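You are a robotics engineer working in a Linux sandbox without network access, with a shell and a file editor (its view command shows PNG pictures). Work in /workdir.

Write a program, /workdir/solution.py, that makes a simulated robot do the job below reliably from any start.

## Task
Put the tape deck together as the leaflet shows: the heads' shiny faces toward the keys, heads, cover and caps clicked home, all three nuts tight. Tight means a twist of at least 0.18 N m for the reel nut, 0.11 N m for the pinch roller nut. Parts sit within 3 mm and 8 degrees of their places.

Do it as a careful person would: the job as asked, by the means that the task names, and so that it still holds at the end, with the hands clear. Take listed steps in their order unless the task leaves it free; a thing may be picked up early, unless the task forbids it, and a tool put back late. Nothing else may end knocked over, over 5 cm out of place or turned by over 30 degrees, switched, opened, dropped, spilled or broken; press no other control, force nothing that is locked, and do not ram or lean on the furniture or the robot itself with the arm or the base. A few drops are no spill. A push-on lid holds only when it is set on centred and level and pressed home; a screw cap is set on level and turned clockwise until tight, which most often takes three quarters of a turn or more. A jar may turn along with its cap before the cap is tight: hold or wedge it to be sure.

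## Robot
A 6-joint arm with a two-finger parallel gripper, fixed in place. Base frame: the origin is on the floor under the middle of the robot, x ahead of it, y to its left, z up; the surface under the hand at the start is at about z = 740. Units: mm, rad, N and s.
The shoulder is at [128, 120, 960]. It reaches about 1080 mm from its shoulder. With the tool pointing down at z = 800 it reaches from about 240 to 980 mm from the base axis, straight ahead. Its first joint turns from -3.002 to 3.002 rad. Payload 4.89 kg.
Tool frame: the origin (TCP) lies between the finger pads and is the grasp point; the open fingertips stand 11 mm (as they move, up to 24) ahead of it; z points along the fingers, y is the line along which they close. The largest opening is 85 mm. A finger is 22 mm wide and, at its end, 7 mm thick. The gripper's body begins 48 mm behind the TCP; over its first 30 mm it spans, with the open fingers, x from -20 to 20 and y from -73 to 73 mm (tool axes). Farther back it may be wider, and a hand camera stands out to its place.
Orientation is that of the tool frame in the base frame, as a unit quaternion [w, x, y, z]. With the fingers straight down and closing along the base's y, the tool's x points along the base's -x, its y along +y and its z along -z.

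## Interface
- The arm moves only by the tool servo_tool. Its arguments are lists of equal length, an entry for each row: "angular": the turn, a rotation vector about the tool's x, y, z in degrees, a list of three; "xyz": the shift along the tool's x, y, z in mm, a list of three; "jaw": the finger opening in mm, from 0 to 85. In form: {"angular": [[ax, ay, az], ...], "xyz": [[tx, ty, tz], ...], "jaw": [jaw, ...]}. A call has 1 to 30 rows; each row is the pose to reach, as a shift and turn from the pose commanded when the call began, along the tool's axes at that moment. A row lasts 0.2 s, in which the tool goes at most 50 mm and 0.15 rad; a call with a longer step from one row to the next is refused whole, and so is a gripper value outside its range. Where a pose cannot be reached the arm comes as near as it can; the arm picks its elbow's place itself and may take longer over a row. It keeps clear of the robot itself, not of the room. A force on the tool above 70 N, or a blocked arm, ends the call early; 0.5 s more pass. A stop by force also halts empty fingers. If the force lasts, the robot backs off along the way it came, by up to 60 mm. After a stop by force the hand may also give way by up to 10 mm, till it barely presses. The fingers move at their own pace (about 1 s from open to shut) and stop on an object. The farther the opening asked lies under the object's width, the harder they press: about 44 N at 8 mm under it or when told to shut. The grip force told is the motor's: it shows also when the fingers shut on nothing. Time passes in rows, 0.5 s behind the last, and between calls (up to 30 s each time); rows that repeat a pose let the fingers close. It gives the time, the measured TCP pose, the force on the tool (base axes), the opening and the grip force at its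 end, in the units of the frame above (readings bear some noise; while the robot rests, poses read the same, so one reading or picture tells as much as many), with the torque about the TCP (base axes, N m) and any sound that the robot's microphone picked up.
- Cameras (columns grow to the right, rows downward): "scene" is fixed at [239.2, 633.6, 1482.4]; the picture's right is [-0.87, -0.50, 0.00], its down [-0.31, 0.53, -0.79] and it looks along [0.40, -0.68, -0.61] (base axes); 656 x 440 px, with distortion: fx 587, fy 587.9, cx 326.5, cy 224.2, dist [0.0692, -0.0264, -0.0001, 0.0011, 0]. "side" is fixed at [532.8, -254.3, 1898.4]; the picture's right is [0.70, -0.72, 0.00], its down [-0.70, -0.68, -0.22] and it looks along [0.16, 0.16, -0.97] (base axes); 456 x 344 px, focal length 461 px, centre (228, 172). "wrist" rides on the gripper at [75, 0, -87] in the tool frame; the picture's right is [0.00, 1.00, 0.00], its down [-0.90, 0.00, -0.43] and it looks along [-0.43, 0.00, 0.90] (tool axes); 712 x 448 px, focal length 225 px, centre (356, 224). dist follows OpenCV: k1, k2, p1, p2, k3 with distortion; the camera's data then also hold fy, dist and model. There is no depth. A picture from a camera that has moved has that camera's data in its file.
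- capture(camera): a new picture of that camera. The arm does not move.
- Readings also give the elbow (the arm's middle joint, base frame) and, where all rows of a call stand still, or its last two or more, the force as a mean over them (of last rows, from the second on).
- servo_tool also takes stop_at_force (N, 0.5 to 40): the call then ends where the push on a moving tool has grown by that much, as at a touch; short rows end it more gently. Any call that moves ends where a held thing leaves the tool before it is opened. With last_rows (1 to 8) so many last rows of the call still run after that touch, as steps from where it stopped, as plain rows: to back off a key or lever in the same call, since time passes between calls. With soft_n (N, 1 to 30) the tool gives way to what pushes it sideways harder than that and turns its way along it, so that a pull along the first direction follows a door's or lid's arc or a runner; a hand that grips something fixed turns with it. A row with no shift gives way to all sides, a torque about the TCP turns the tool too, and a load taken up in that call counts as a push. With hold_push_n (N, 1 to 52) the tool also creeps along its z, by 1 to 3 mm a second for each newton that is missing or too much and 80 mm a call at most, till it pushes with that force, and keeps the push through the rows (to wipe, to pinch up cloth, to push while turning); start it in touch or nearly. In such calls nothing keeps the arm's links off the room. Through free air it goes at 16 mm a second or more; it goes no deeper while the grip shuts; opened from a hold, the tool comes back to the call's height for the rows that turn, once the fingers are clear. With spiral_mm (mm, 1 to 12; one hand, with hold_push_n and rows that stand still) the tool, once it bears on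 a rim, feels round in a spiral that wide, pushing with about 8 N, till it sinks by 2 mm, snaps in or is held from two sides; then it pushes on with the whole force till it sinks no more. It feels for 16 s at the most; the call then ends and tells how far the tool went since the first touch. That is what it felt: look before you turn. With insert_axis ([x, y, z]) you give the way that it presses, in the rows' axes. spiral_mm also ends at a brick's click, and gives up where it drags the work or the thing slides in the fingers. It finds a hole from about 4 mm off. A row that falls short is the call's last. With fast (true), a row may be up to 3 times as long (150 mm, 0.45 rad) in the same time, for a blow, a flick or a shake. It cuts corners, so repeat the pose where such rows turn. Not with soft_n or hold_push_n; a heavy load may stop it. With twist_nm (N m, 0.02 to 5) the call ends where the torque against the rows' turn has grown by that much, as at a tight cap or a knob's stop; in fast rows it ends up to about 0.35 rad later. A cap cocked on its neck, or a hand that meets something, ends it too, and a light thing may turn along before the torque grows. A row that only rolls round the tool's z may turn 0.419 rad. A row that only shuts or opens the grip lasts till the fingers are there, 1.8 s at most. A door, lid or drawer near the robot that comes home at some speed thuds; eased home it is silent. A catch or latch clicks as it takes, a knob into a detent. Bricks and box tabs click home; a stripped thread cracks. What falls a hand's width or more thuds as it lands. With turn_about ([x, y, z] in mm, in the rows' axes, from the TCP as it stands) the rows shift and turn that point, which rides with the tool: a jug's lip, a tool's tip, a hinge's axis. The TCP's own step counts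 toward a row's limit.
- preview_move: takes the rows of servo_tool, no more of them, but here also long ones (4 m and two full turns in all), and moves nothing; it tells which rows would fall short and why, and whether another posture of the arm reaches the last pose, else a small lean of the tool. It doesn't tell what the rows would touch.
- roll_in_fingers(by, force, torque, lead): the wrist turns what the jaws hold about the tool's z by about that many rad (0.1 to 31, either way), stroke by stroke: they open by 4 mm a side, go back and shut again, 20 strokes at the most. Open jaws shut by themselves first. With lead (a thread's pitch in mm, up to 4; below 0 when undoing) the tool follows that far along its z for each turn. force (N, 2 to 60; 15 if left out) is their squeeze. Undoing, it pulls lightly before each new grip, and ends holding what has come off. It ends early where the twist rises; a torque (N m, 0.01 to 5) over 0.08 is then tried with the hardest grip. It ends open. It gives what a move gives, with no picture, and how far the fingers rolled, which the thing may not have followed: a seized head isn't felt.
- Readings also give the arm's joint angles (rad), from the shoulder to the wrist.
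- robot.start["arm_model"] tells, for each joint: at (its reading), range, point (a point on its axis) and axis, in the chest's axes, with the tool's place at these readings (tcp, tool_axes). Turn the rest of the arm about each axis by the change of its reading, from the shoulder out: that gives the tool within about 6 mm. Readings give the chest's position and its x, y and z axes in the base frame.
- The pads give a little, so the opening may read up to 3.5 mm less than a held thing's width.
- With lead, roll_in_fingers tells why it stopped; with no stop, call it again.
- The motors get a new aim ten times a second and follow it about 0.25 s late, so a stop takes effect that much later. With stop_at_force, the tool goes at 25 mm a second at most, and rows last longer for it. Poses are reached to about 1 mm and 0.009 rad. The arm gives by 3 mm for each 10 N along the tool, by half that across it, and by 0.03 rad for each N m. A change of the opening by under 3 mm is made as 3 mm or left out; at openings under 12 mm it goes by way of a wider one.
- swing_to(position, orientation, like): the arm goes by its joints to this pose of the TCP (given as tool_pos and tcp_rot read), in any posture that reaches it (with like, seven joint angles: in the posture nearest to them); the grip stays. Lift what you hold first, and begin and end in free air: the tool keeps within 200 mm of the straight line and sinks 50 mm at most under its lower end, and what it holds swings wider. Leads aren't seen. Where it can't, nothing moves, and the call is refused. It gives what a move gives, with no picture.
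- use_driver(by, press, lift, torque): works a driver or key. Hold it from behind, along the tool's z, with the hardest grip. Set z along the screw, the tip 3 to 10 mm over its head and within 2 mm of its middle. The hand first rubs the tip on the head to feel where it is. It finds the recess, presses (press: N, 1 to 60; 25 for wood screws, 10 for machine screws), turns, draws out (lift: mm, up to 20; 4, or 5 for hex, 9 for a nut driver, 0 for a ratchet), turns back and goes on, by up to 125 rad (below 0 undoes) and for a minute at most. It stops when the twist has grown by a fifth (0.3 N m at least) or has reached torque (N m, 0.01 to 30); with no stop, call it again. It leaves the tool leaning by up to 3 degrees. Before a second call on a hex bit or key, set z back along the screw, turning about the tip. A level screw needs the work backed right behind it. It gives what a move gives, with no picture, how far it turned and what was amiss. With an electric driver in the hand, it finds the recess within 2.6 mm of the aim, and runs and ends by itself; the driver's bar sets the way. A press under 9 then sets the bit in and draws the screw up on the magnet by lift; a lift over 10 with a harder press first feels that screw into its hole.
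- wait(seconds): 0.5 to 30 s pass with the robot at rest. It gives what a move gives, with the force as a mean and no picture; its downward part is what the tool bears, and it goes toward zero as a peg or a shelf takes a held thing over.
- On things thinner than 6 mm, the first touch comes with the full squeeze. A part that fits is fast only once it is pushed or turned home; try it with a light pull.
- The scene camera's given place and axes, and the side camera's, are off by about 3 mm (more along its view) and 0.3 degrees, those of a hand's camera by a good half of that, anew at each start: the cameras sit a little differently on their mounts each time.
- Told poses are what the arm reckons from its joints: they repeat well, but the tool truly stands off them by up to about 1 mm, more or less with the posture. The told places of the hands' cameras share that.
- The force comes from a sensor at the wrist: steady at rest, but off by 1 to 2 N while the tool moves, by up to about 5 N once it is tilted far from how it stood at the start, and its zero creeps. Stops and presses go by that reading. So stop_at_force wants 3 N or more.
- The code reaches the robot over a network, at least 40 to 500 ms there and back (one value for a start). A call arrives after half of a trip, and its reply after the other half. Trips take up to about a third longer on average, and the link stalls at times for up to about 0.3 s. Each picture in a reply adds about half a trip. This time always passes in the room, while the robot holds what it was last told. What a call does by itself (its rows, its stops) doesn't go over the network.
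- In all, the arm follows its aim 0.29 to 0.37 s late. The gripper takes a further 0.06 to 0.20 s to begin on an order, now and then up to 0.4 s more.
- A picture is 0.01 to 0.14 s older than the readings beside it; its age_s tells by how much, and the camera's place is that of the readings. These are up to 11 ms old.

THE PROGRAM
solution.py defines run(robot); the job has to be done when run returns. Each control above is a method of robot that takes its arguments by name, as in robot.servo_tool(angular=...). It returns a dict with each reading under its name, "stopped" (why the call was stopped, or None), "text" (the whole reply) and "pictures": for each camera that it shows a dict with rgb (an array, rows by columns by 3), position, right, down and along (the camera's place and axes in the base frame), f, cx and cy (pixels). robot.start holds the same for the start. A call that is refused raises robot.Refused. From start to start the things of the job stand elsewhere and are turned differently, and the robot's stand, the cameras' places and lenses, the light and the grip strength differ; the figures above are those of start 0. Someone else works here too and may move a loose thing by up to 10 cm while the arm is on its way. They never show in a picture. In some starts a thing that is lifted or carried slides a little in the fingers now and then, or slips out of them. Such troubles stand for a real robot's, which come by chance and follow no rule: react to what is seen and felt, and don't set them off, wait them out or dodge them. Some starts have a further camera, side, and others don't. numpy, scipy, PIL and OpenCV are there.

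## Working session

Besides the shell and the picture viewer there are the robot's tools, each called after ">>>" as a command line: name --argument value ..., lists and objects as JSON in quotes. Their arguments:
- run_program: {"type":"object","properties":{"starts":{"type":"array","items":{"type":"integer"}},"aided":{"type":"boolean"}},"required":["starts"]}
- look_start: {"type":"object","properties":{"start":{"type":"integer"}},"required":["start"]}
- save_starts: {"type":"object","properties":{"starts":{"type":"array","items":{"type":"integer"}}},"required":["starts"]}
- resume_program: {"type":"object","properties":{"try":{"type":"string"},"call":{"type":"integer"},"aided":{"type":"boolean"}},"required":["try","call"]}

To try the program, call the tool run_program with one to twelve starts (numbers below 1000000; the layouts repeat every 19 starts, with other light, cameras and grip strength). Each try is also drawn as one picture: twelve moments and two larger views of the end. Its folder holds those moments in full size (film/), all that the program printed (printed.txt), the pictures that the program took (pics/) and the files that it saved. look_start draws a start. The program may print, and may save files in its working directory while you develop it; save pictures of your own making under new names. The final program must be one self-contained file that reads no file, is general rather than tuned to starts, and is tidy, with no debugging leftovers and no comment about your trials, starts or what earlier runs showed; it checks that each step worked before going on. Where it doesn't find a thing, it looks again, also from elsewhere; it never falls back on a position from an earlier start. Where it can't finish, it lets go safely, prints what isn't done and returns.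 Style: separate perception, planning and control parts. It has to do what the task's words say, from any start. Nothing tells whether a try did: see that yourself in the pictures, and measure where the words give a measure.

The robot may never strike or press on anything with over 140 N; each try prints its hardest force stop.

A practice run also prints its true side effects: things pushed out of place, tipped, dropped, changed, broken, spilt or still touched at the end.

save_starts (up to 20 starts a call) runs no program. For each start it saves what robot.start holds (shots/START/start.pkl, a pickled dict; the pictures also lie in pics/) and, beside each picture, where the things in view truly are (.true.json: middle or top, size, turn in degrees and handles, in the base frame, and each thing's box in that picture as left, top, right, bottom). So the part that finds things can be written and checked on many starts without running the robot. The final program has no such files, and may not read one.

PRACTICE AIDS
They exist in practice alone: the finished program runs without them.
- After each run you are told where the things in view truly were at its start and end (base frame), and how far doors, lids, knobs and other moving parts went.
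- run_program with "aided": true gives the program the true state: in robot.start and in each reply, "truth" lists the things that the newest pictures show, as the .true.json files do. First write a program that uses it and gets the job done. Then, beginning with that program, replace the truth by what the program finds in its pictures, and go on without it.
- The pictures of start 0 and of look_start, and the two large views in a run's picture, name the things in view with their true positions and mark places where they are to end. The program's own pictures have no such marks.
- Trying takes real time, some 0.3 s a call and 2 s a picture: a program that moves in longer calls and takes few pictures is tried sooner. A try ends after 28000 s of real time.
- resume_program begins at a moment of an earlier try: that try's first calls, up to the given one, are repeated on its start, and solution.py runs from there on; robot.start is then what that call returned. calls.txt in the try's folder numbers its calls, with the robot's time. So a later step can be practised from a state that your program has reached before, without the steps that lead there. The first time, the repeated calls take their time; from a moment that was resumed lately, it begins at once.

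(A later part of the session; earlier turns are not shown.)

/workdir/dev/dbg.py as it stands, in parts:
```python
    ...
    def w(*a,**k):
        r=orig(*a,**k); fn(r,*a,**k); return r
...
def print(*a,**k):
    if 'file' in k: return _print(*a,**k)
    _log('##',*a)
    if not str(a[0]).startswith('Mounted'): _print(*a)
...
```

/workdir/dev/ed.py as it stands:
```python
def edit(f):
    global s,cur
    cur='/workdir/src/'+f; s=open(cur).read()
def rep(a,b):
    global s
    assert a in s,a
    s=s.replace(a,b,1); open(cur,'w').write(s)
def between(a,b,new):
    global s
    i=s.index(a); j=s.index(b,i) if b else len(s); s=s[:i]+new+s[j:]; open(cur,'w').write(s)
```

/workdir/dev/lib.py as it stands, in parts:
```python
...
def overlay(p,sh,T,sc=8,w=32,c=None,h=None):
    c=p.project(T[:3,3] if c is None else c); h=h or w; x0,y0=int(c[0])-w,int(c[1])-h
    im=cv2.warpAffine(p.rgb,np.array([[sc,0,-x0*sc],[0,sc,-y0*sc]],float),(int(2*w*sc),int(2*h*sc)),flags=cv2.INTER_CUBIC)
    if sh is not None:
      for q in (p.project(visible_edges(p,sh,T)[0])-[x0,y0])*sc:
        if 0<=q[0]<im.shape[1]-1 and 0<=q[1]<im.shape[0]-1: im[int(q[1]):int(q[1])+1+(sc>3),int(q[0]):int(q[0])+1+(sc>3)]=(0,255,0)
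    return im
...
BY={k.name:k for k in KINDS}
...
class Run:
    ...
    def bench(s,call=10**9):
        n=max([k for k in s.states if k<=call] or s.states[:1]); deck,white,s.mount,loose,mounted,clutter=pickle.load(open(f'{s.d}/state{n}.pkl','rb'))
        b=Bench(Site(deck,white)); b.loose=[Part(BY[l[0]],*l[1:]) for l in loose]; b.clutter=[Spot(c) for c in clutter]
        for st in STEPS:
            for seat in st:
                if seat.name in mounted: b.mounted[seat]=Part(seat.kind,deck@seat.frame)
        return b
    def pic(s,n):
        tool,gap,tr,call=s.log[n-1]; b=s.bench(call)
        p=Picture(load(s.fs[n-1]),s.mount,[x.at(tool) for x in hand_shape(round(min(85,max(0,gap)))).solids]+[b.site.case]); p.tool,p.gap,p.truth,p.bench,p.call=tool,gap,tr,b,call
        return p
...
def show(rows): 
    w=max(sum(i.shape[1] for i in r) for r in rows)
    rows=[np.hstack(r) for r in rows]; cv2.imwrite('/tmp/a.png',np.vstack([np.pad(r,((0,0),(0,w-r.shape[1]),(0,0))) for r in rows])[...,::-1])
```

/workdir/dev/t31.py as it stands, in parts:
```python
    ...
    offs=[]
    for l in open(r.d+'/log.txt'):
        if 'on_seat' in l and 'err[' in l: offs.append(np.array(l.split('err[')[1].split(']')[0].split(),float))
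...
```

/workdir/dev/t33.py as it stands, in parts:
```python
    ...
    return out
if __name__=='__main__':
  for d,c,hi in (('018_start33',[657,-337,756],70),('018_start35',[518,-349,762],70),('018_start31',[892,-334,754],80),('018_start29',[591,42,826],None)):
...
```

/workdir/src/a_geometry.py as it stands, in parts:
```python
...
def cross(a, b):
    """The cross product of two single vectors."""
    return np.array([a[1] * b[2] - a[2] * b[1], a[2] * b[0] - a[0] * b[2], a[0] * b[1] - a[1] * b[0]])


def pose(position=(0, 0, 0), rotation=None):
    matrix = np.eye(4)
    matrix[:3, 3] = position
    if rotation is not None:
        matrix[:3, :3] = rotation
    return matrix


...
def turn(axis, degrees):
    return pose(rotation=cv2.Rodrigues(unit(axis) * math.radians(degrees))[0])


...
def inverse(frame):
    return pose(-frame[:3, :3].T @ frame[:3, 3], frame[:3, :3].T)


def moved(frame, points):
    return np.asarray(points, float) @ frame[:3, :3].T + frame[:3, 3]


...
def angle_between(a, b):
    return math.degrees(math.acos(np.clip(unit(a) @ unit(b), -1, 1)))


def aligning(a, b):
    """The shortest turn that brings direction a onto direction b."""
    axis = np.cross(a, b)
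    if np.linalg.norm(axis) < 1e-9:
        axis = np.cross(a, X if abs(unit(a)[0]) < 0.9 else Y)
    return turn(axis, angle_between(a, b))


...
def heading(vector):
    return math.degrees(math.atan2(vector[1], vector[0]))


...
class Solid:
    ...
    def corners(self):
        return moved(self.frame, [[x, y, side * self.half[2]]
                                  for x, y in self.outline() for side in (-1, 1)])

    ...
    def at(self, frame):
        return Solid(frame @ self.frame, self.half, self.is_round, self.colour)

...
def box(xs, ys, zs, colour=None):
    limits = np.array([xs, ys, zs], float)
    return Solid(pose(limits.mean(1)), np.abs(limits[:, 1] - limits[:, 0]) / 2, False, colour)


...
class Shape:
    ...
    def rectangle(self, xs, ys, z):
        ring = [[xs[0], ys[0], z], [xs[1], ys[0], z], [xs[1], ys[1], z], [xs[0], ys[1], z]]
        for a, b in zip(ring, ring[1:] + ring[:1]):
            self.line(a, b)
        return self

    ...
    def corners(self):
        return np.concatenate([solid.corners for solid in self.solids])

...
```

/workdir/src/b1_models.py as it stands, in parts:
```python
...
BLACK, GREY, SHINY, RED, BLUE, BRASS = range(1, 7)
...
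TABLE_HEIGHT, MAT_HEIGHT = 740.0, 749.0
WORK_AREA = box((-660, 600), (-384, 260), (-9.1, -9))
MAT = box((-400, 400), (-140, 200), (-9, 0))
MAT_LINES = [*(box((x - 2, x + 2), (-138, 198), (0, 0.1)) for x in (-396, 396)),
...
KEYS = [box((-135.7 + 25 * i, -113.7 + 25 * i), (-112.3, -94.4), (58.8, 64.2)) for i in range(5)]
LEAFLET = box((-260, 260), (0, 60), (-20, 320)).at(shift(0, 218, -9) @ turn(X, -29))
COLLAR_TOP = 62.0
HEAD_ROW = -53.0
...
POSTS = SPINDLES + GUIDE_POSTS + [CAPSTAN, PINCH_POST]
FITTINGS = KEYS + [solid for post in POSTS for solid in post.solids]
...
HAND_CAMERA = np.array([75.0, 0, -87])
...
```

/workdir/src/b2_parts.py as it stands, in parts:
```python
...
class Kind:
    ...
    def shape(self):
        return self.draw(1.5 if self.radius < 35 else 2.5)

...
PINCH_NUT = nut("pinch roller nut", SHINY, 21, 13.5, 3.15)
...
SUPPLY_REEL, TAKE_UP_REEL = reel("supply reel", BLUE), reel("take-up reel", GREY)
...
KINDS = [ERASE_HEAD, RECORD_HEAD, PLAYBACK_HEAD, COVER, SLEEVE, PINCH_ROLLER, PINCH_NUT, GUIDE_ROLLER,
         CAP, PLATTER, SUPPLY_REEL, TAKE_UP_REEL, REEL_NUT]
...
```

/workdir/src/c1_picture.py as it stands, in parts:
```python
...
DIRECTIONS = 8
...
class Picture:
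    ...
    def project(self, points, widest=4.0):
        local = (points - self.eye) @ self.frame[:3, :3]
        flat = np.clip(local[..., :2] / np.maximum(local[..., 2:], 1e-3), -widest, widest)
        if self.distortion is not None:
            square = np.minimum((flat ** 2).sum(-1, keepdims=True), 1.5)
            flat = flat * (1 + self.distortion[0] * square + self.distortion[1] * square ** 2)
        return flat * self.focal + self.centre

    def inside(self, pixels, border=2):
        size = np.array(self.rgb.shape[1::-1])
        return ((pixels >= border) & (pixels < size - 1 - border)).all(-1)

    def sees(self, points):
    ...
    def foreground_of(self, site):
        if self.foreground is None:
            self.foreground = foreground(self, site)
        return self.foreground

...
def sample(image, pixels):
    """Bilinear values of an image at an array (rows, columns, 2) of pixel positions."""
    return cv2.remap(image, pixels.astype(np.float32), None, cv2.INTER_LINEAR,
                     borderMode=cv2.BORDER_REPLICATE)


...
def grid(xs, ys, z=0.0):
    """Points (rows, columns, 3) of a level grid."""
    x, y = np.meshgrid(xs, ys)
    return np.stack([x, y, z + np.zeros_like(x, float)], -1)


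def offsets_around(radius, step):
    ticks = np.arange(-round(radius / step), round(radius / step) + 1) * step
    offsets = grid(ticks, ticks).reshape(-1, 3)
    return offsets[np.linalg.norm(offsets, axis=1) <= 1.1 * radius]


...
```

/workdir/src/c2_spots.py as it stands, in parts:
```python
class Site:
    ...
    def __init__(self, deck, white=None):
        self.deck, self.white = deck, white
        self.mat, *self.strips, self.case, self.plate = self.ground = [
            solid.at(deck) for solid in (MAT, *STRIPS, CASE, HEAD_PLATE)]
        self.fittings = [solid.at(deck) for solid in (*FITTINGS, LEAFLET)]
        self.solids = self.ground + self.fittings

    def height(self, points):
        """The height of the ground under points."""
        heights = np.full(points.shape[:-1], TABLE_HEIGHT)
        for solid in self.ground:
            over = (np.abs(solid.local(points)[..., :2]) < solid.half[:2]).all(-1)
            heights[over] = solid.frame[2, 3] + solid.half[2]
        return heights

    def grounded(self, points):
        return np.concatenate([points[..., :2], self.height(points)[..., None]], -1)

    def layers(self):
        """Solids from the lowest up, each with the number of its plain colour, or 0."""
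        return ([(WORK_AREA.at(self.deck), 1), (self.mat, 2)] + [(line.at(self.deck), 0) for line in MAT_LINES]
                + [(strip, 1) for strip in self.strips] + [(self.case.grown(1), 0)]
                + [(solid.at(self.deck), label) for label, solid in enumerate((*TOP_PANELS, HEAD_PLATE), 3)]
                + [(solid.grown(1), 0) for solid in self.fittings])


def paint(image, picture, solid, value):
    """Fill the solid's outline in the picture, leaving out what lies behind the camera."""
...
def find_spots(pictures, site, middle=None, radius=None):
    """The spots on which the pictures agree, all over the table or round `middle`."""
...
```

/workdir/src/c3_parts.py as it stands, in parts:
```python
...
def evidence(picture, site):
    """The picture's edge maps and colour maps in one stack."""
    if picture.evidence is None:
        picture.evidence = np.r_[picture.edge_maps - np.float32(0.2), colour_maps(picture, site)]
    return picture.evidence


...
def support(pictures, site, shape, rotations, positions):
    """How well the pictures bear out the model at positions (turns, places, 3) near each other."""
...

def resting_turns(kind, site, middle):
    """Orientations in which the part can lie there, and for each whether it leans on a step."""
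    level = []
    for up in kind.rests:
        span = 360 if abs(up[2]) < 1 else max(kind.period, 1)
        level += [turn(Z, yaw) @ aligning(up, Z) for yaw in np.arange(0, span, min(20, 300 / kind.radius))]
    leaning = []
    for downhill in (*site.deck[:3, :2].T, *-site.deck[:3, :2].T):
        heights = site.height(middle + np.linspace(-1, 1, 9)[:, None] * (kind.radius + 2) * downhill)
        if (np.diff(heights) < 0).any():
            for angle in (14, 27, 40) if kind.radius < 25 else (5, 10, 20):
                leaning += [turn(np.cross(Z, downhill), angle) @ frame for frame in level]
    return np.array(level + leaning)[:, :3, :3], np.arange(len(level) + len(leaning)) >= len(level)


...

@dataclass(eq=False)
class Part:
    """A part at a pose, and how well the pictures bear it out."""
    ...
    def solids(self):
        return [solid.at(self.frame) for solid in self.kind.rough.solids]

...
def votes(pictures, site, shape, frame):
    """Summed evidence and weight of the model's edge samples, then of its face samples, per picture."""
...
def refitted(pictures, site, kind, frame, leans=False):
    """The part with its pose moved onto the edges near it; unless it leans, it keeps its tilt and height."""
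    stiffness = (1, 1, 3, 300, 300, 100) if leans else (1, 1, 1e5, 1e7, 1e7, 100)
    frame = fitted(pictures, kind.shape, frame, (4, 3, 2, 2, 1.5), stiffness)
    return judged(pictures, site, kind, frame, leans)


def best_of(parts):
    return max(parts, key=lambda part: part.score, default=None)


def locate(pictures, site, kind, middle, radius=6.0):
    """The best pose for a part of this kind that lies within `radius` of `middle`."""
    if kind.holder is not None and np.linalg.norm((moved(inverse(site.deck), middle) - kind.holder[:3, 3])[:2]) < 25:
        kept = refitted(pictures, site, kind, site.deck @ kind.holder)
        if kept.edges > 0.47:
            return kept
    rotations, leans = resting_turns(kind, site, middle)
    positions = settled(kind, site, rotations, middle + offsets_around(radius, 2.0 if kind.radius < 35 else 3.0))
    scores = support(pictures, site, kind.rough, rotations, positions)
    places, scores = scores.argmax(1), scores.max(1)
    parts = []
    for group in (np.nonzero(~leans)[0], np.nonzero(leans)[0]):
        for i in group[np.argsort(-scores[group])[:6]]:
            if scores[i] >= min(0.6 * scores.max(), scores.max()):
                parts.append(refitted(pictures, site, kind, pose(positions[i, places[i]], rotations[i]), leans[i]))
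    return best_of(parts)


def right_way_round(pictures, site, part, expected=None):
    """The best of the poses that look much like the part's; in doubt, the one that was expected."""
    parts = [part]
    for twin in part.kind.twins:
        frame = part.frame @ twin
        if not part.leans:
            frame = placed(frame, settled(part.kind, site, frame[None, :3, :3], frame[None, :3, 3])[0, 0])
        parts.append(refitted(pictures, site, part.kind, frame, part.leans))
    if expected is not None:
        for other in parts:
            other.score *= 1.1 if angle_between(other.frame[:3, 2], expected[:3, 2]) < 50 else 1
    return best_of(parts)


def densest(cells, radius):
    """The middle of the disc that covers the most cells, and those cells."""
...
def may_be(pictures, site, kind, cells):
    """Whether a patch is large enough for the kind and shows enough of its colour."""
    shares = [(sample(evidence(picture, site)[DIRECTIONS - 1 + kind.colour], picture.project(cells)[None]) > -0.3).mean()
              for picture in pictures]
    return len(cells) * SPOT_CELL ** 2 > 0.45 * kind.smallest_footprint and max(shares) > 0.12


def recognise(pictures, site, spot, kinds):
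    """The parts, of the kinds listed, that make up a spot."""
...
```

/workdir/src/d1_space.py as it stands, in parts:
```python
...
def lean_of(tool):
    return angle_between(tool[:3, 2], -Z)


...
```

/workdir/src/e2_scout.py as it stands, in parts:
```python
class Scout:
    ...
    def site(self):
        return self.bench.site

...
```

View /tmp/a.png

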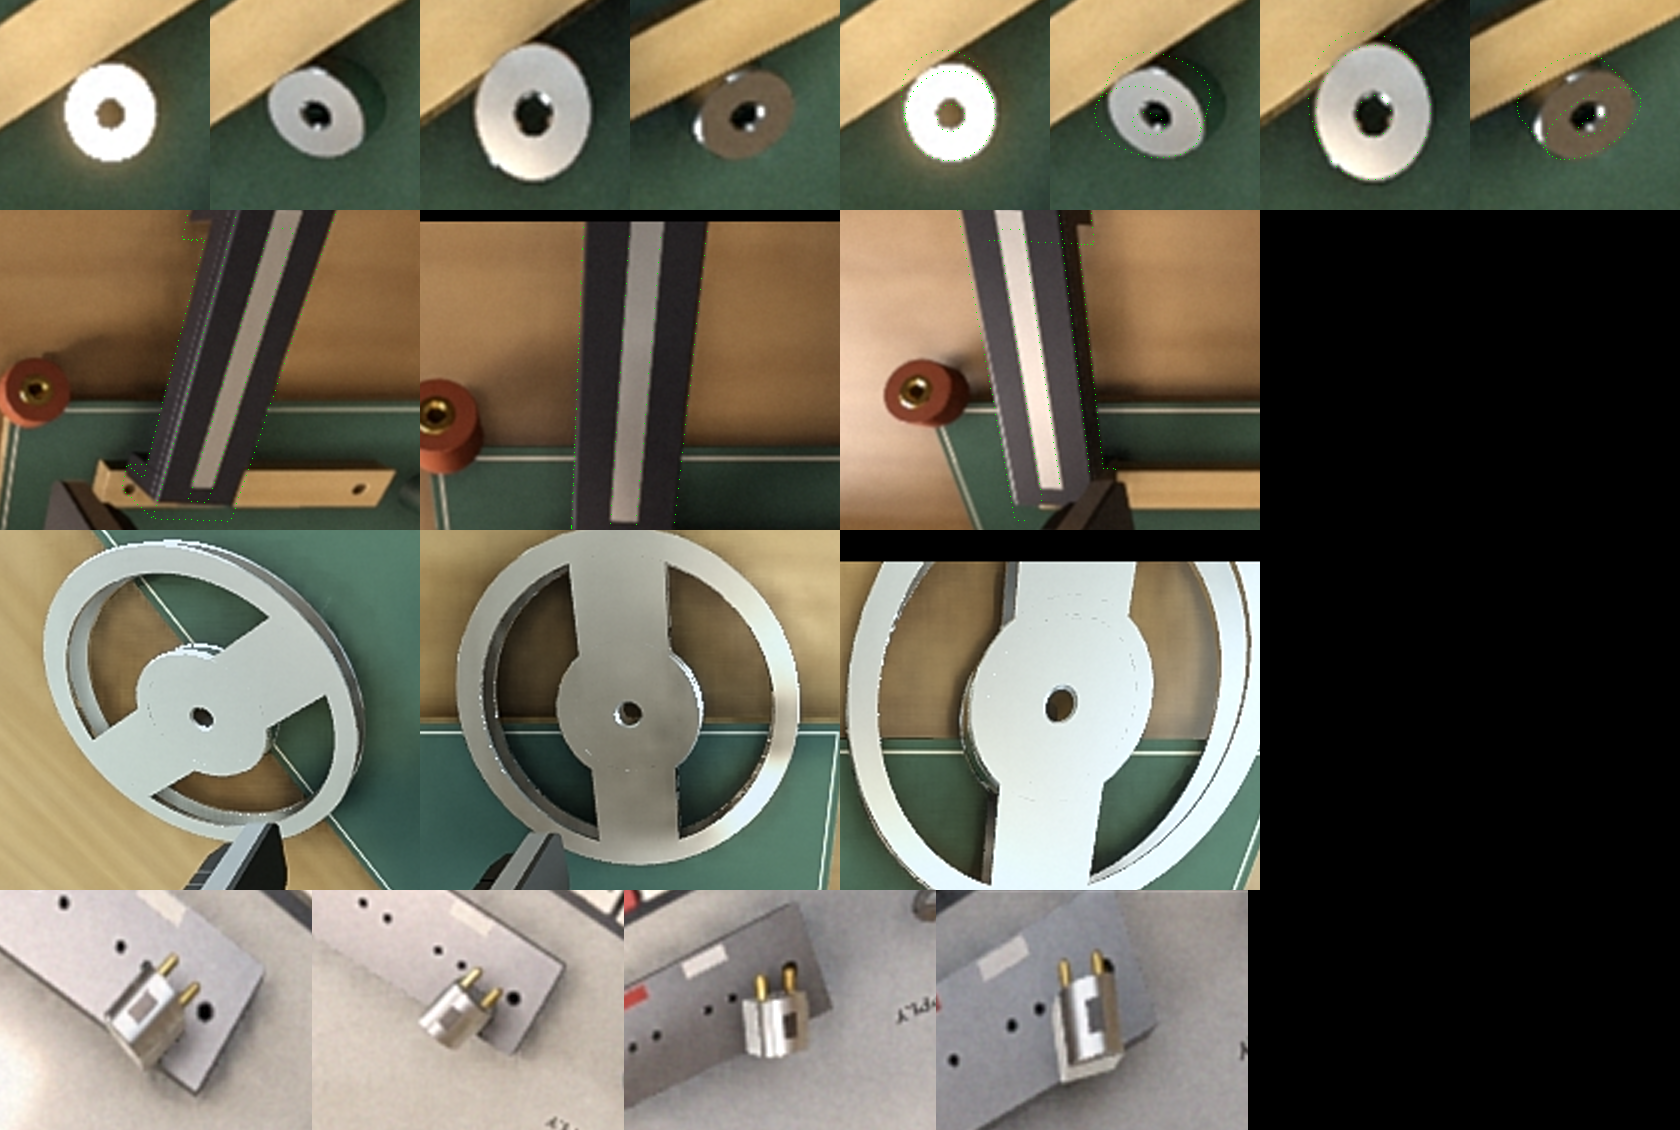

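```bash
cd /workdir && cat > dev/t35.py <<'E'
exec(open('/workdir/dev/lib.py').read())
r=Run('018_start31'); ps=[r.pic(n) for n in (31,32,33)]; b=r.bench(150); site=b.site
print([(n,r.log[n-1][3]) for n in range(28,42)])
spot=[c for c in b.clutter if 60<c.radius<70][0]; print(spot.middle,spot.radius)
cells=np.concatenate([p.cells for p in find_spots(ps,site,spot.middle,spot.radius+30)])
k=TAKE_UP_REEL; m,ins=densest(cells,k.radius); print(m,len(ins),may_be(ps,site,k,ins), [t for t in ps[1].truth if t.get('name')==k.name])
for mid in (m,np.array([892,-334,754.])):
    p=locate(ps,site,k,mid); print(p.position,p.frame[2,:3],p.score,p.edges,p.colour,p.leans)
rows=[[overlay(q,k.shape,p.frame,2,105,h=90) for q in ps],[]]
for q in ps:
    e=(np.clip(evidence(q,site)[DIRECTIONS-1+GREY],-1,1)*127+128).astype(np.uint8); q.rgb=np.dstack([e]*3); rows[1].append(overlay(q,None,p.frame,2,105,h=90))
show(rows)
E
python dev/t35.py
```

```text
[(28, 56), (29, 58), (30, 60), (31, 62), (32, 65), (33, 67), (34, 69), (35, 71), (36, 73), (37, 75), (38, 77), (39, 79), (40, 81), (41, 83)]
[ 886.14 -333.86  753.36] 64.16980743408203
[ 872.83 -328.1   752.18] 1530 True [{'name': 'take-up reel', 'centre': [892.0, -334.0, 754.0], 'size': [127.0, 127.0, 12.0], 'yaw': 91.0, 'tilt': 7, 'foot_top_z': [740.0, 768.0]}]
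[ 879.16 -328.05  755.1 ] [ 0. -0.  1.] -277.3324559547134 0.11811476337320234 -0.14562909735107424 False
[ 892.11 -333.86  754.02] [0.   0.13 0.99] 713.6786320200797 0.7442379901328311 0.08302597131024407 True
```

```bash
cd /workdir && cp -r src /tmp/src_v018 && python - <<'E'
exec(open('dev/ed.py').read())
edit('c2_spots.py')
rep('''        self.solids = self.ground + self.fittings

''','''        self.solids = self.ground + self.fittings
        self.tops = np.full((1000, 1400), TABLE_HEIGHT, np.float32)   # a cell for each mm, round the deck
        self.build_on(self.ground + [solid.at(deck) for solid in (*KEYS, *(post.solids[0] for post in POSTS))])

    def cells(self, points):
        size = np.array(self.tops.shape[::-1])
        return np.clip(moved(inverse(self.deck), points)[..., :2] + size / 2, 0, size - 1).round().astype(np.int32)

    def build_on(self, solids):
        """Count these solids among the things that a part can lie on."""
        for solid in solids:
            layer = cv2.fillConvexPoly(np.zeros_like(self.tops), cv2.convexHull(self.cells(solid.corners)),
                                       float(solid.corners[:, 2].max()))
            self.tops = np.maximum(self.tops, layer)
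        self.relief = cv2.erode(self.tops, np.ones((5, 5)))

    def bearing(self, points):
        """The height of what would bear the points; the very edge of a step does not count."""
        cells = self.cells(points)
        return self.relief[cells[..., 1], cells[..., 0]]

''')
edit('c3_parts.py')
between("def resting_turns","@dataclass(eq=False)\nclass Part",'''def turns_with(kind, ups):
    """Orientations, all round the upright, in which one of the directions `ups` points up."""
    frames = []
    for up in ups:
        span = 360 if abs(up[2]) < 1 else max(kind.period, 1)
        frames += [turn(Z, yaw) @ aligning(up, Z) for yaw in np.arange(0, span, min(20, 300 / kind.radius))]
    return frames


def resting_turns(kind, site, middle, is_thorough):
    """Orientations in which the part can lie there, and for each whether it leans on something."""
    level, leaning = turns_with(kind, kind.rests), []
    slopes = (14, 27, 40) if kind.radius < 25 else (5, 10, 20)
    for direction in range(0, 360, 45 if is_thorough else 90):
        downhill = (site.deck @ turn(Z, direction))[:3, 0]
        heights = site.bearing(middle + np.linspace(-1, 1, 9)[:, None] * (kind.radius + 4) * downhill)
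        if is_thorough or (np.diff(heights) < 0).any():
            leaning += [turn(cross(Z, downhill), slope) @ frame for slope in slopes for frame in level]
    return np.array(level + leaning)[:, :3, :3], np.arange(len(level) + len(leaning)) >= len(level)


def settled(kind, site, rotations, places):
    """Positions (turns, places, 3) at which the part, so turned, touches what is under it."""
    points = np.einsum("oij,pj->opi", rotations, kind.points)
    lowest = np.argsort(points[..., 2], 1)[:, :len(kind.points) // 2:max(1, len(kind.points) // 100)]
    points = np.take_along_axis(points, lowest[..., None], 1)
    positions = np.tile(places, (len(rotations), 1, 1))
    for i, place in enumerate(places):
        positions[:, i, 2] = (site.bearing(points + place) - points[..., 2]).max(1)
    return positions


''')
between("def locate(","def right_way_round",'''def locate(pictures, site, kind, middle, is_thorough=False):
    """The best pose for a part of this kind that lies about `middle`."""
    if kind.holder is not None and np.linalg.norm((moved(inverse(site.deck), middle) - kind.holder[:3, 3])[:2]) < 25:
        kept = refitted(pictures, site, kind, site.deck @ kind.holder)
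        if kept.edges > 0.47:
            return kept
    rotations, leans = resting_turns(kind, site, middle, is_thorough)
    offsets = offsets_around(max(6 + 4 * is_thorough, 0.33 * kind.radius), 2.0 if kind.radius < 25 else 3.0)
    positions = settled(kind, site, rotations, middle + offsets)
    scores = support(pictures, site, kind.rough, rotations, positions)
    places, scores = scores.argmax(1), scores.max(1)
    parts = []
    for group in (np.nonzero(~leans)[0], np.nonzero(leans)[0]):
        for i in group[np.argsort(-scores[group])[:6]]:
            if scores[i] >= min(0.6 * scores.max(), scores.max()) or not (parts or leans[i]):
                parts.append(refitted(pictures, site, kind, pose(positions[i, places[i]], rotations[i]), leans[i]))
    return best_of(parts)


def likely_places(pictures, site, kind, middle, radius, count=4):
    """Where the pictures look most like a part of this kind, for ground too motley to show spots."""
    rotations, ticks, peaks = np.array(turns_with(kind, kind.rests))[:, :3, :3], np.arange(-10.5, 12, 3), []
    for tile in site.grounded(middle + offsets_around(radius, 24.0)):
        seeing = [picture for picture in pictures if picture.sees(tile[None] + 30 * Z).all()]
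        if len(seeing) > 1:
            positions = settled(kind, site, rotations, tile + grid(ticks, ticks).reshape(-1, 3))
            scores = support(seeing, site, kind.rough, rotations, positions) * (1 - 0.7 / len(seeing))
            peaks.append((scores.max(), positions.reshape(-1, 3)[scores.argmax()]))
    places = []
    for _, place in sorted(peaks, key=lambda peak: -peak[0]):
        if all(np.linalg.norm(place - other) > 1.5 * kind.radius for other in places):
            places.append(place)
    return places[:count]


''')
E
cat > dev/t36.py <<'E'
exec(open('/workdir/dev/lib.py').read())
def site_of(b):
    for p in b.mounted.values(): b.site.build_on(p.solids)
    return b.site
for d,ns,name,near in (('018_start29',(74,75,76,77),'erase head',[581,28,860]),('017_start24',(143,144,145,146),'playback head',[684,-30,860])):
    r=Run(d); ps=[r.pic(n) for n in ns]; b=ps[0].bench; site=site_of(b); k=BY[name]
    for p in ps: p.blockers+=[s for q in b.parts() if q.kind is not k for s in q.solids]
    t=time.time(); pl=likely_places(ps,site,k,np.array(near,float),170,8); print(d,time.time()-t,[t['centre'] for t in ps[1].truth if t.get('name')==name])
    for c in pl:
        t=time.time(); p=locate(ps,site,k,c,True); print('  ',c,p.position,p.frame[2,:3],f'{p.score:.0f} {p.edges:.2f} {p.colour:.2f}',p.leans,round(time.time()-t,1))
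E
python dev/t36.py
```

```text
018_start29 25.603086948394775 [[591.0, 42.0, 826.0]]
   [594.5  38.5 827. ] [594.16  39.32 827.  ] [ 0. -1.  0.] 165 0.51 -0.03 False 4.8
   [531.5  56.5 822.2] [534.59  56.76 822.97] [-0.37  0.93 -0.08] 42 0.37 0.16 True 4.2
   [531.5  98.5 822.2] [530.51 101.96 822.53] [ 0.68 -0.04 -0.74] 51 0.34 0.09 True 4.4
   [528.5  29.5 822.2] [530.29  31.13 827.18] [ 0.06 -0.69 -0.72] 35 0.38 0.07 True 3.9
   [681.5  53.5 820. ] [681.39  50.87 820.  ] [ 0.  0. -1.] 47 0.23 0.11 False 5.3
   [681.5 -90.5 820. ] [683.09 -89.91 820.  ] [-0.  0. -1.] 44 0.21 0.10 False 5.3
   [507.5  -3.5 816.8] [510.06 -14.03 818.35] [-0.21 -0.06 -0.98] 47 0.30 -0.19 True 4.8
   [498.5 -42.5 758. ] [497.72 -49.58 759.75] [-0.21  0.19 -0.96] 38 0.33 -0.20 True 5.1
017_start24 24.84532380104065 [[691.0, -24.0, 825.0]]
   [691.5 -19.5 826. ] [692.43 -19.94 826.  ] [-1.  0.  0.] 160 0.55 0.07 False 6.7
   [637.5  73.5 822.2] [631.92  73.58 821.6 ] [-0.04 -0.99  0.14] 43 0.40 -0.15 True 5.0
   [634.5 100.5 822.2] [638.41 101.29 818.92] [ 0.   -0.97  0.26] 45 0.38 -0.12 True 5.1
   [634.5   4.5 822.2] [632.27   7.07 821.49] [-0.05 -1.   -0.04] 25 0.46 -0.87 True 4.9
   [685.5  28.5 827. ] [684.42  26.61 836.22] [ 0.36 -0.93  0.03] 13 0.27 -0.18 True 6.4
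   [ 631.5 -121.5  816.8] [ 633.51 -122.14  820.31] [ 0.08 -0.99 -0.1 ] 15 0.31 -0.18 True 5.0
   [ 643.5 -208.5  758. ] [ 638.86 -209.1   758.  ] [-0. -1. -0.] 6 0.33 -0.97 False 5.5
   [613.5  31.5 816.8] [616.1   23.81 821.51] [-0.04 -0.73 -0.68] 34 0.33 -0.92 True 5.1
```

```bash
cd /workdir && cat > dev/t37.py <<'E'
exec(open('/workdir/dev/lib.py').read())
def triples(r,lo,hi):
    n=lo; out=[]
    while n+2<=hi:
        T=[r.log[i-1][0] for i in (n,n+1,n+2)]; e=[moved(t,HAND_CAMERA) for t in T]
        h=np.linalg.norm(e[0]-e[2])/1.2
        if abs(e[0][2]-e[1][2])<2 and abs(e[0][2]-e[2][2])<2 and 130<h<300 and angle_between(T[0][:3,0],T[2][:3,0])<2 and abs(np.linalg.norm(e[0]-e[1])-np.linalg.norm(e[2]-e[1]))<3:
            pitch=lean_of(T[1]); yaw=heading(-T[1][:3,0])
            out.append((e[1]-h*moved(turn(Z,yaw),[-math.tan(math.radians(pitch-8)),0,1]),(n,n+1,n+2))); n+=3
        else: n+=1
    return out
if __name__=='__main__':
  for d in sys.argv[1:]:
    r=Run(d); t00=time.process_time(); first=r.states[0]; hi=max(n for n in range(1,len(r.log)+1) if r.log[n-1][3]<=first)
    b=r.bench(0); site=b.site
    offs=[np.array(l.split('err[')[1].split(']')[0].split(),float) for l in open(r.d+'/log.txt') if 'there True' in l and 'err[' in l]; off=np.median(offs,0)
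    spots=find_spots([r.pic(n) for n in range(5,17)],site); got=[]; tr={}
    for n in range(1,hi+1):
        for t in r.log[n-1][2] or []:
            if 'centre' in t and t['name'] in BY: tr[(t['name'],tuple(np.round(np.array(t['centre'])/8)))]=t
    tr=list(tr.values()); rec=[]
    for c,ns in triples(r,17,hi):
        sp=min(spots,key=lambda q:np.linalg.norm(q.middle-c)); t0=time.process_time()
        if np.linalg.norm(sp.middle-c)>12: print('  nospot',c,ns); continue
        pics=[r.pic(n) for n in ns]
        for p in recognise(pics,site,sp,[k for k in KINDS for _ in range(k.count)]):
            o={'head':-4,'cover':-4}.get(p.kind.name.split()[-1],0); cc=moved(p.frame,[0,0,o]); tl=angle_between(p.frame[:3,2],Z)
            t=min(tr,key=lambda t:np.linalg.norm(cc-t['centre'])); dd=cc-t['centre']-off; got.append((p,t))
            v=votes(pics,site,p.kind.shape,p.frame); ratio=p.score/(v[3]+.5*v[1])
            bad=t['name']!=p.kind.name or np.linalg.norm(dd)>2.8 or abs(tl-t['tilt'])>6
            if p.kind is PINCH_NUT and np.linalg.norm(dd)>15: bad=False
            rec.append((p.kind.name,bad,p.score,p.edges,p.colour,ratio,p.leans))
            if bad or p.edges<0.36:
                print('  ','BAD' if bad else 'weak',ns[0],p.kind.name,'|',t['name'] if t['name']!=p.kind.name else '',cc.round(),dd.round(1),round(tl),t['tilt'],f's{p.score:.0f} e{p.edges:.2f} c{p.colour:.2f} r{ratio:.2f} {time.process_time()-t0:.1f}s')
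    print(d,'missing',[(t['name'],t['centre']) for t in tr if not any(np.linalg.norm(np.subtract(t['centre'],u['centre']))<3 and p.kind.name==t['name'] for p,u in got)],f'{time.process_time()-t00:.0f}s',len(got),flush=True)
    pickle.dump(rec,open(f'/tmp/rec_{d}.pkl','wb'))
E
export OMP_NUM_THREADS=1 OPENBLAS_NUM_THREADS=1; (python dev/t37.py 018_start31 018_start33 018_start29 018_start32 > /tmp/r1.txt 2>&1 & python dev/t37.py 018_start35 018_start34 018_start37 017_start20 > /tmp/r2.txt 2>&1; wait); cat /tmp/r1.txt /tmp/r2.txt
```

```text
   BAD 71 erase head | supply reel [917. 250. 749.] [103.8 -51.7  -6.1] 90 0 s50 e0.32 c0.33 r0.30 7.2s
018_start31 missing [('take-up reel', [892.0, -334.0, 754.0]), ('record head', [621.0, 300.0, 757.0]), ('pinch roller', [514.0, 0.0, 746.0])] 92s 16
  nospot [671.11  93.95 756.24] (44, 45, 46)
  nospot [823.4   94.21 754.68] (62, 63, 64)
018_start33 missing [('head cover', [557.0, -199.0, 755.0])] 103s 17
018_start29 missing [('guide roller', [574.0, 426.0, 747.0])] 77s 16
018_start32 missing [('reel platter', [767.0, -192.0, 754.0]), ('pinch roller', [586.0, -352.0, 751.0])] 83s 15
  nospot [552.26 -28.78 755.66] (35, 36, 37)
   weak 50 erase head |  [512. 118. 748.] [0.6 0.4 0. ] 90 90 s112 e0.35 c0.57 r0.71 5.4s
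018_start35 missing [('reel nut', [395.0, -199.0, 748.0]), ('reel nut', [394.0, -192.0, 748.0])] 79s 17
018_start34 missing [('pinch roller', [629.0, -444.0, 746.0]), ('record head', [543.0, 286.0, 748.0])] 67s 15
  nospot [654.62  21.46 754.91] (38, 39, 40)
018_start37 missing [('capstan sleeve', [546.0, 175.0, 750.0]), ('pinch roller', [745.0, -225.0, 755.0]), ('head cover', [685.0, -260.0, 767.0])] 67s 14
  nospot [648.1  -53.53 752.82] (35, 36, 37)
017_start20 missing [] 72s 16
```

```bash
cd /workdir && export OMP_NUM_THREADS=1 OPENBLAS_NUM_THREADS=1; python - <<'E'
import sys; sys.argv=['x']
exec(open('dev/t37.py').read().split("if __name__")[0])
r=Run('018_start31')
for n in range(17,44):
    T=r.log[n-1][0]; print(n,r.log[n-1][3],moved(T,HAND_CAMERA).round(),round(lean_of(T)),round(heading(-T[:3,0])))
print(triples(r,17,44))
E
```

```text
17 34 [ 390. -470.  916.] 0 0
18 36 [ 469. -368.  916.] 0 0
19 38 [ 388. -267.  915.] 0 0
20 40 [ 444. -245.  917.] 0 30
21 42 [ 563. -294.  917.] 0 30
22 44 [ 544. -420.  917.] 0 30
23 46 [ 584. -431.  943.] 0 30
24 48 [ 603. -292.  943.] 0 30
25 50 [ 473. -240.  943.] 0 30
26 52 [ 499. -148.  925.] 0 30
27 54 [ 619. -198.  925.] 0 30
28 56 [ 600. -326.  924.] 0 30
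29 58 [ 601. -239.  925.] 0 60
30 60 [ 730. -221.  925.] 0 60
31 62 [ 778. -341.  925.] 0 60
32 65 [ 946. -368.  916.] 0 180
33 67 [ 867. -265.  916.] 0 -180
34 69 [ 948. -164.  915.] 0 -180
35 71 [ 694. -317.  916.] 32 30
36 73 [ 855. -342.  916.] 32 30
37 75 [ 796. -495.  916.] 32 30
38 77 [ 719. -362.  932.] 18 -30
39 79 [ 859. -318.  932.] 18 -30
40 81 [ 827. -174.  933.] 18 -30
41 83 [576.  55. 947.] 0 -60
42 85 [519. -87. 946.] 0 -60
43 87 [368. -66. 947.] 0 -60
[(array([ 445.62, -368.03,  747.11]), (17, 18, 19)), (array([ 542.56, -305.47,  749.14]), (20, 21, 22)), (array([ 580.58, -304.41,  759.53]), (23, 24, 25)), (array([ 598.91, -209.47,  754.2 ]), (26, 27, 28)), (array([ 717.9 , -241.57,  755.28]), (29, 30, 31)), (array([ 889.91, -265.11,  746.81]), (32, 33, 34)), (array([ 921.17, -303.53,  745.07]), (35, 36, 37)), (array([ 886.27, -333.88,  751.78]), (38, 39, 40)), (array([505.32, -63.86, 745.74]), (41, 42, 43))]
```

```bash
cd /workdir && export OMP_NUM_THREADS=1 OPENBLAS_NUM_THREADS=1; sed -i 's/for n in (31,32,33)/for n in (38,39,40)/; s/^print(\[(n,r.log.*//' dev/t35.py && python dev/t35.py
```

```text
[ 886.14 -333.86  753.36] 64.16980743408203
[ 867.9  -327.76  753.02] 1265 False [{'name': 'take-up reel', 'centre': [892.0, -334.0, 754.0], 'size': [127.0, 127.0, 12.0], 'yaw': 91.0, 'tilt': 7, 'foot_top_z': [740.0, 768.0]}]
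[ 888.99 -329.3   753.99] [-0.02  0.1   0.99] 6.582065519049559 0.2557023913297229 -0.05476098801072078 True
[ 891.81 -333.37  754.21] [0.   0.13 0.99] 768.2904103817915 0.8095494006645557 0.030705948787263956 True
```

View /tmp/a.png

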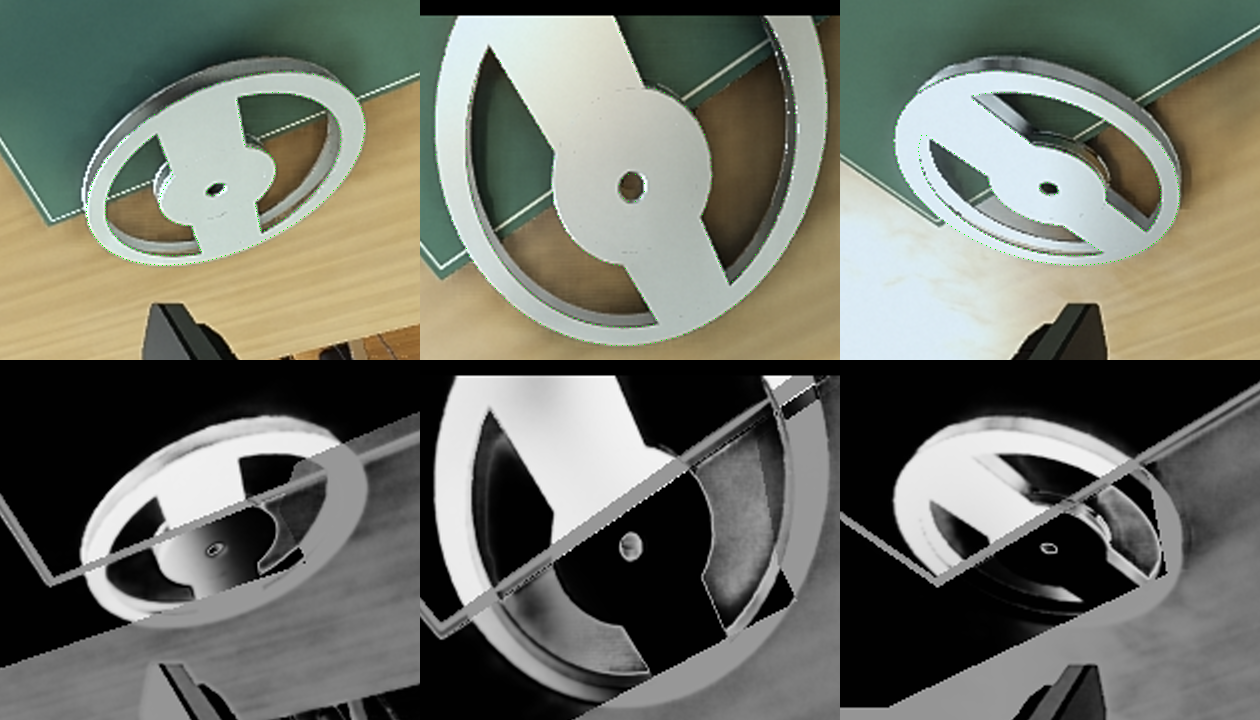

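```bash
cd /workdir && export OMP_NUM_THREADS=1; cat > dev/t38.py <<'E'
exec(open('/workdir/dev/lib.py').read())
ims=[]
for d in ('018_start31','018_start35','017_start22','017_start20'):
    r=Run(d); b=r.bench(0); site=b.site
    g=moved(site.deck,grid(np.arange(-900,900,3.),np.arange(600,-600,-3.),-9))
    acc=np.zeros((*g.shape[:2],3)); w=np.zeros(g.shape[:2])+1e-9
    for n in range(5,17):
        p=r.pic(n); px=p.project(g); ok=p.inside(px)&(px[...,1]<290)&(((g-p.eye)@p.frame[:3,2])>0); ww=ok/np.linalg.norm(g-p.eye,axis=2)**8*1e20
        acc+=sample(p.rgb,px)*ww[...,None]; w+=ww
    im=(acc/w[...,None]).astype(np.uint8)
    cv2.rectangle(im,((900-660)//3,(600-260)//3),((900+600)//3,(600+384)//3),(255,0,0)); ims.append(im)
show([ims[:2],ims[2:]])
E
python dev/t38.py
```

```text
(no output)
```

View /tmp/a.png

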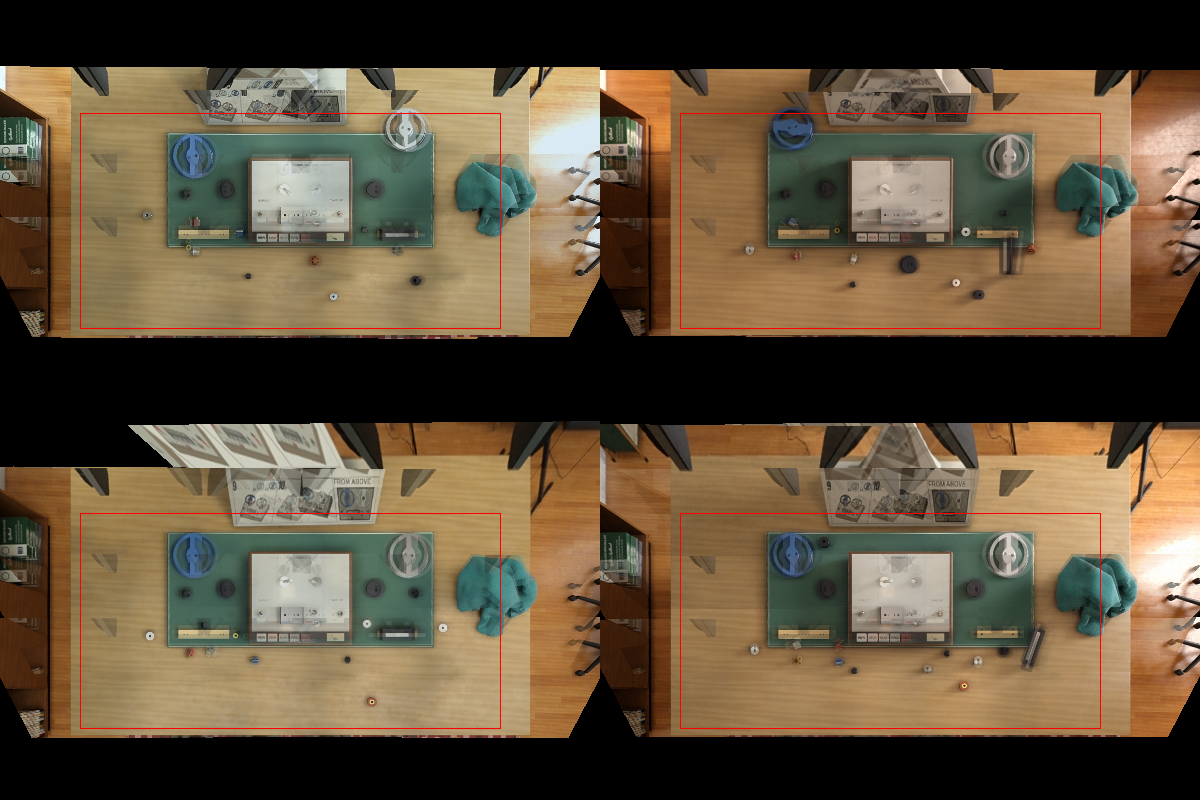

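```bash
cd /workdir && python - <<'E'
exec(open('dev/ed.py').read())
edit('b1_models.py')
rep("WORK_AREA = box((-660, 600), (-384, 260), (-9.1, -9))\n","TABLE = box((-680, 680), (-394, 420), (-9.1, -9))\nWORK_AREA = box((-660, 640), (-386, 350), (-9.1, -9))\n")
rep("COLLAR_TOP = 62.0","LEAFLET_STAND = box((-240, 240), (300, 440), (-9, 110))\nCOLLAR_TOP = 62.0")
edit('c2_spots.py')
rep("for solid in (*FITTINGS, LEAFLET)]","for solid in (*FITTINGS, LEAFLET, LEAFLET_STAND)]")
rep("[(WORK_AREA.at(self.deck), 1),","[(TABLE.at(self.deck), 1),")
s=open('dev/t37.py').read()
s=s.replace("def triples(r,lo,hi):","def triples(r,lo,hi,spots):").replace("""            out.append((e[1]-h*moved(turn(Z,yaw),[-math.tan(math.radians(pitch-8)),0,1]),(n,n+1,n+2))); n+=3
""","""            c=e[1]-h*moved(turn(Z,yaw),[-math.tan(math.radians(pitch-8)),0,1])
            out.append((c,(n,n+1,n+2))); n+=3
""").replace("<2 and abs(e[0][2]-e[2][2])<2","<3.5 and abs(e[0][2]-e[2][2])<3.5").replace("np.linalg.norm(e[2]-e[1]))<3:","np.linalg.norm(e[2]-e[1]))<6:").replace("triples(r,17,hi)","triples(r,17,hi,spots)").replace(">12: print('  nospot',c,ns); continue",">20: continue")
s=s.replace("    for c,ns in triples","    print('  spots',len(spots),'unmatched',[(q.middle.round().tolist(),round(q.radius)) for q in spots if min(np.linalg.norm(q.middle[:2]-t['centre'][:2]) for t in tr)>25])\n    for c,ns in triples")
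open('dev/t37.py','w').write(s)
E
export OMP_NUM_THREADS=1 OPENBLAS_NUM_THREADS=1; (python dev/t37.py 018_start31 018_start33 018_start29 018_start32 017_start22 > /tmp/r1.txt 2>&1 & python dev/t37.py 018_start35 018_start34 018_start37 017_start23 017_start24 > /tmp/r2.txt 2>&1; wait); cat /tmp/r1.txt /tmp/r2.txt
```

```text
  spots 25 unmatched [([396.0, -119.0, 746.0], 12), ([690.0, -582.0, 746.0], 114), ([652.0, -646.0, 746.0], 18), ([892.0, -266.0, 746.0], 7), ([922.0, -303.0, 746.0], 15), ([920.0, 256.0, 746.0], 13), ([927.0, -362.0, 746.0], 9), ([946.0, 258.0, 746.0], 10), ([953.0, -334.0, 746.0], 16)]
   BAD 71 erase head | supply reel [917. 250. 749.] [103.8 -51.8  -6.1] 90 0 s50 e0.33 c0.30 r0.30 7.1s
018_start31 missing [('take-up reel', [892.0, -334.0, 754.0]), ('pinch roller', [514.0, 0.0, 746.0])] 102s 18
  spots 22 unmatched [([530.0, -333.0, 746.0], 12), ([595.0, -431.0, 752.0], 10), ([750.0, -643.0, 746.0], 124), ([684.0, 95.0, 755.0], 29), ([698.0, -697.0, 746.0], 17), ([715.0, -657.0, 746.0], 6), ([737.0, -630.0, 746.0], 6)]
018_start33 missing [] 104s 18
  spots 19 unmatched [([487.0, -354.0, 746.0], 14), ([639.0, -583.0, 746.0], 115), ([598.0, -651.0, 746.0], 16)]
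018_start29 missing [] 82s 17
  spots 20 unmatched [([554.0, 5.0, 746.0], 11), ([598.0, 13.0, 753.0], 13), ([739.0, -534.0, 746.0], 115), ([701.0, -600.0, 746.0], 18)]
018_start32 missing [] 101s 17
  spots 20 unmatched [([984.0, 77.0, 746.0], 123), ([659.0, 282.0, 755.0], 12), ([990.0, -1.0, 746.0], 17), ([482.0, 835.0, 755.0], 5)]
017_start22 missing [] 86s 17
  spots 18 unmatched [([437.0, -182.0, 746.0], 12), ([690.0, -584.0, 746.0], 114), ([651.0, -646.0, 746.0], 20)]
   weak 50 erase head |  [512. 118. 748.] [0.6 0.4 0. ] 90 90 s112 e0.35 c0.57 r0.71 5.8s
018_start35 missing [('reel nut', [395.0, -199.0, 748.0]), ('reel nut', [394.0, -192.0, 748.0])] 83s 17
  spots 20 unmatched [([539.0, -78.0, 746.0], 11), ([749.0, -594.0, 746.0], 123), ([699.0, -650.0, 746.0], 17), ([932.0, 299.0, 752.0], 15)]
018_start34 missing [] 69s 17
  spots 19 unmatched [([485.0, -193.0, 746.0], 14), ([801.0, -540.0, 746.0], 123), ([749.0, -600.0, 746.0], 16)]
018_start37 missing [] 79s 17
  spots 21 unmatched [([798.0, -590.0, 746.0], 123), ([748.0, -646.0, 746.0], 17), ([782.0, -579.0, 746.0], 10), ([981.0, 300.0, 751.0], 19)]
017_start23 missing [] 86s 17
  spots 21 unmatched [([598.0, 4.0, 751.0], 40), ([751.0, -591.0, 746.0], 123), ([637.0, -376.0, 755.0], 7), ([693.0, -216.0, 755.0], 13), ([700.0, -646.0, 746.0], 18)]
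   BAD 32 roller cap | reel platter [605. -25. 758.] [146.6  79.1  12.7] 90 0 s46 e0.39 c-0.06 r0.56 12.8s
017_start24 missing [('erase head', [579.0, 287.0, 748.0])] 118s 18
```

```bash
cd /workdir && export OMP_NUM_THREADS=1 OPENBLAS_NUM_THREADS=1; cat > dev/t39.py <<'E'
import sys; A=sys.argv[1:]; sys.argv=['x']
exec(open('/workdir/dev/t37.py').read().split("if __name__")[0])
rows=[]
for a in A:
    d,name,x,y,z=a.split(','); c=np.array([x,y,z],float); k=BY[name.replace('_',' ')]
    r=Run(d); b=r.bench(0); site=b.site; hi=max(n for n in range(1,len(r.log)+1) if r.log[n-1][3]<=r.states[0])
    spots=find_spots([r.pic(n) for n in range(5,17)],site)
    cc,ns=min(triples(r,17,hi,spots),key=lambda t:np.linalg.norm(t[0]-c)); ps=[r.pic(n) for n in ns]
    spot=min(spots,key=lambda q:np.linalg.norm(q.middle-cc)); print(ns,cc,spot.middle,spot.radius)
    pat=find_spots(ps,site,spot.middle,spot.radius+30); print([(p.middle.round(),round(p.radius),len(p.cells)) for p in pat])
    cells=np.concatenate([p.cells for p in pat] or [spot.cells]); m,ins=densest(cells,k.radius); print(m,len(ins),may_be(ps,site,k,ins))
    for mid in (m,c):
        p=locate(ps,site,k,mid); print(p.position,p.frame[2,:3],f's{p.score:.0f} e{p.edges:.2f} c{p.colour:.2f}',p.leans)
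    sc,w=(2,105) if k.radius>30 else (5,42)
    rows.append([overlay(q,k.shape,p.frame,sc,w,h=int(w*.7)) for q in ps]); rows.append([])
    for q in ps:
        e=(np.nan_to_num(q.foreground_of(site),nan=.3)*255).astype(np.uint8); q.rgb=np.dstack([e]*3); rows[-1].append(overlay(q,None,p.frame,sc,w,h=int(w*.7)))
show(rows)
E
python dev/t39.py 018_start31,take-up_reel,892,-334,754 017_start24,erase_head,577,287,748
```

```text
(38, 39, 40) [ 886.27 -333.88  751.78] [ 888.   -333.86  754.19] 64.6749038696289
[(array([ 874., -334.,  755.]), 63, 977), (array([ 915., -303.,  747.]), 37, 392), (array([ 914., -387.,  746.]), 25, 94), (array([ 928., -360.,  746.]), 10, 42), (array([ 952., -336.,  746.]), 9, 33)]
[ 870.89 -327.57  752.67] 1346 False
[ 884.18 -331.14  754.72] [0.01 0.07 1.  ] s-45 e0.21 c-0.05 True
[ 891.81 -333.37  754.21] [0.   0.13 0.99] s826 e0.81 c0.08 True
(56, 57, 58) [596.2  309.28 751.91] [608.7  324.13 754.3 ] 19.10506820678711
[(array([582., 286., 747.]), 18, 156), (array([606., 325., 753.]), 20, 212)]
[605.89 325.85 753.39] 212 True
[605.23 325.87 757.8 ] [1.   0.02 0.04] s143 e0.65 c-0.76 True
[576.12 287.5  748.99] [ 1.    0.01 -0.01] s161 e0.51 c0.51 True
```

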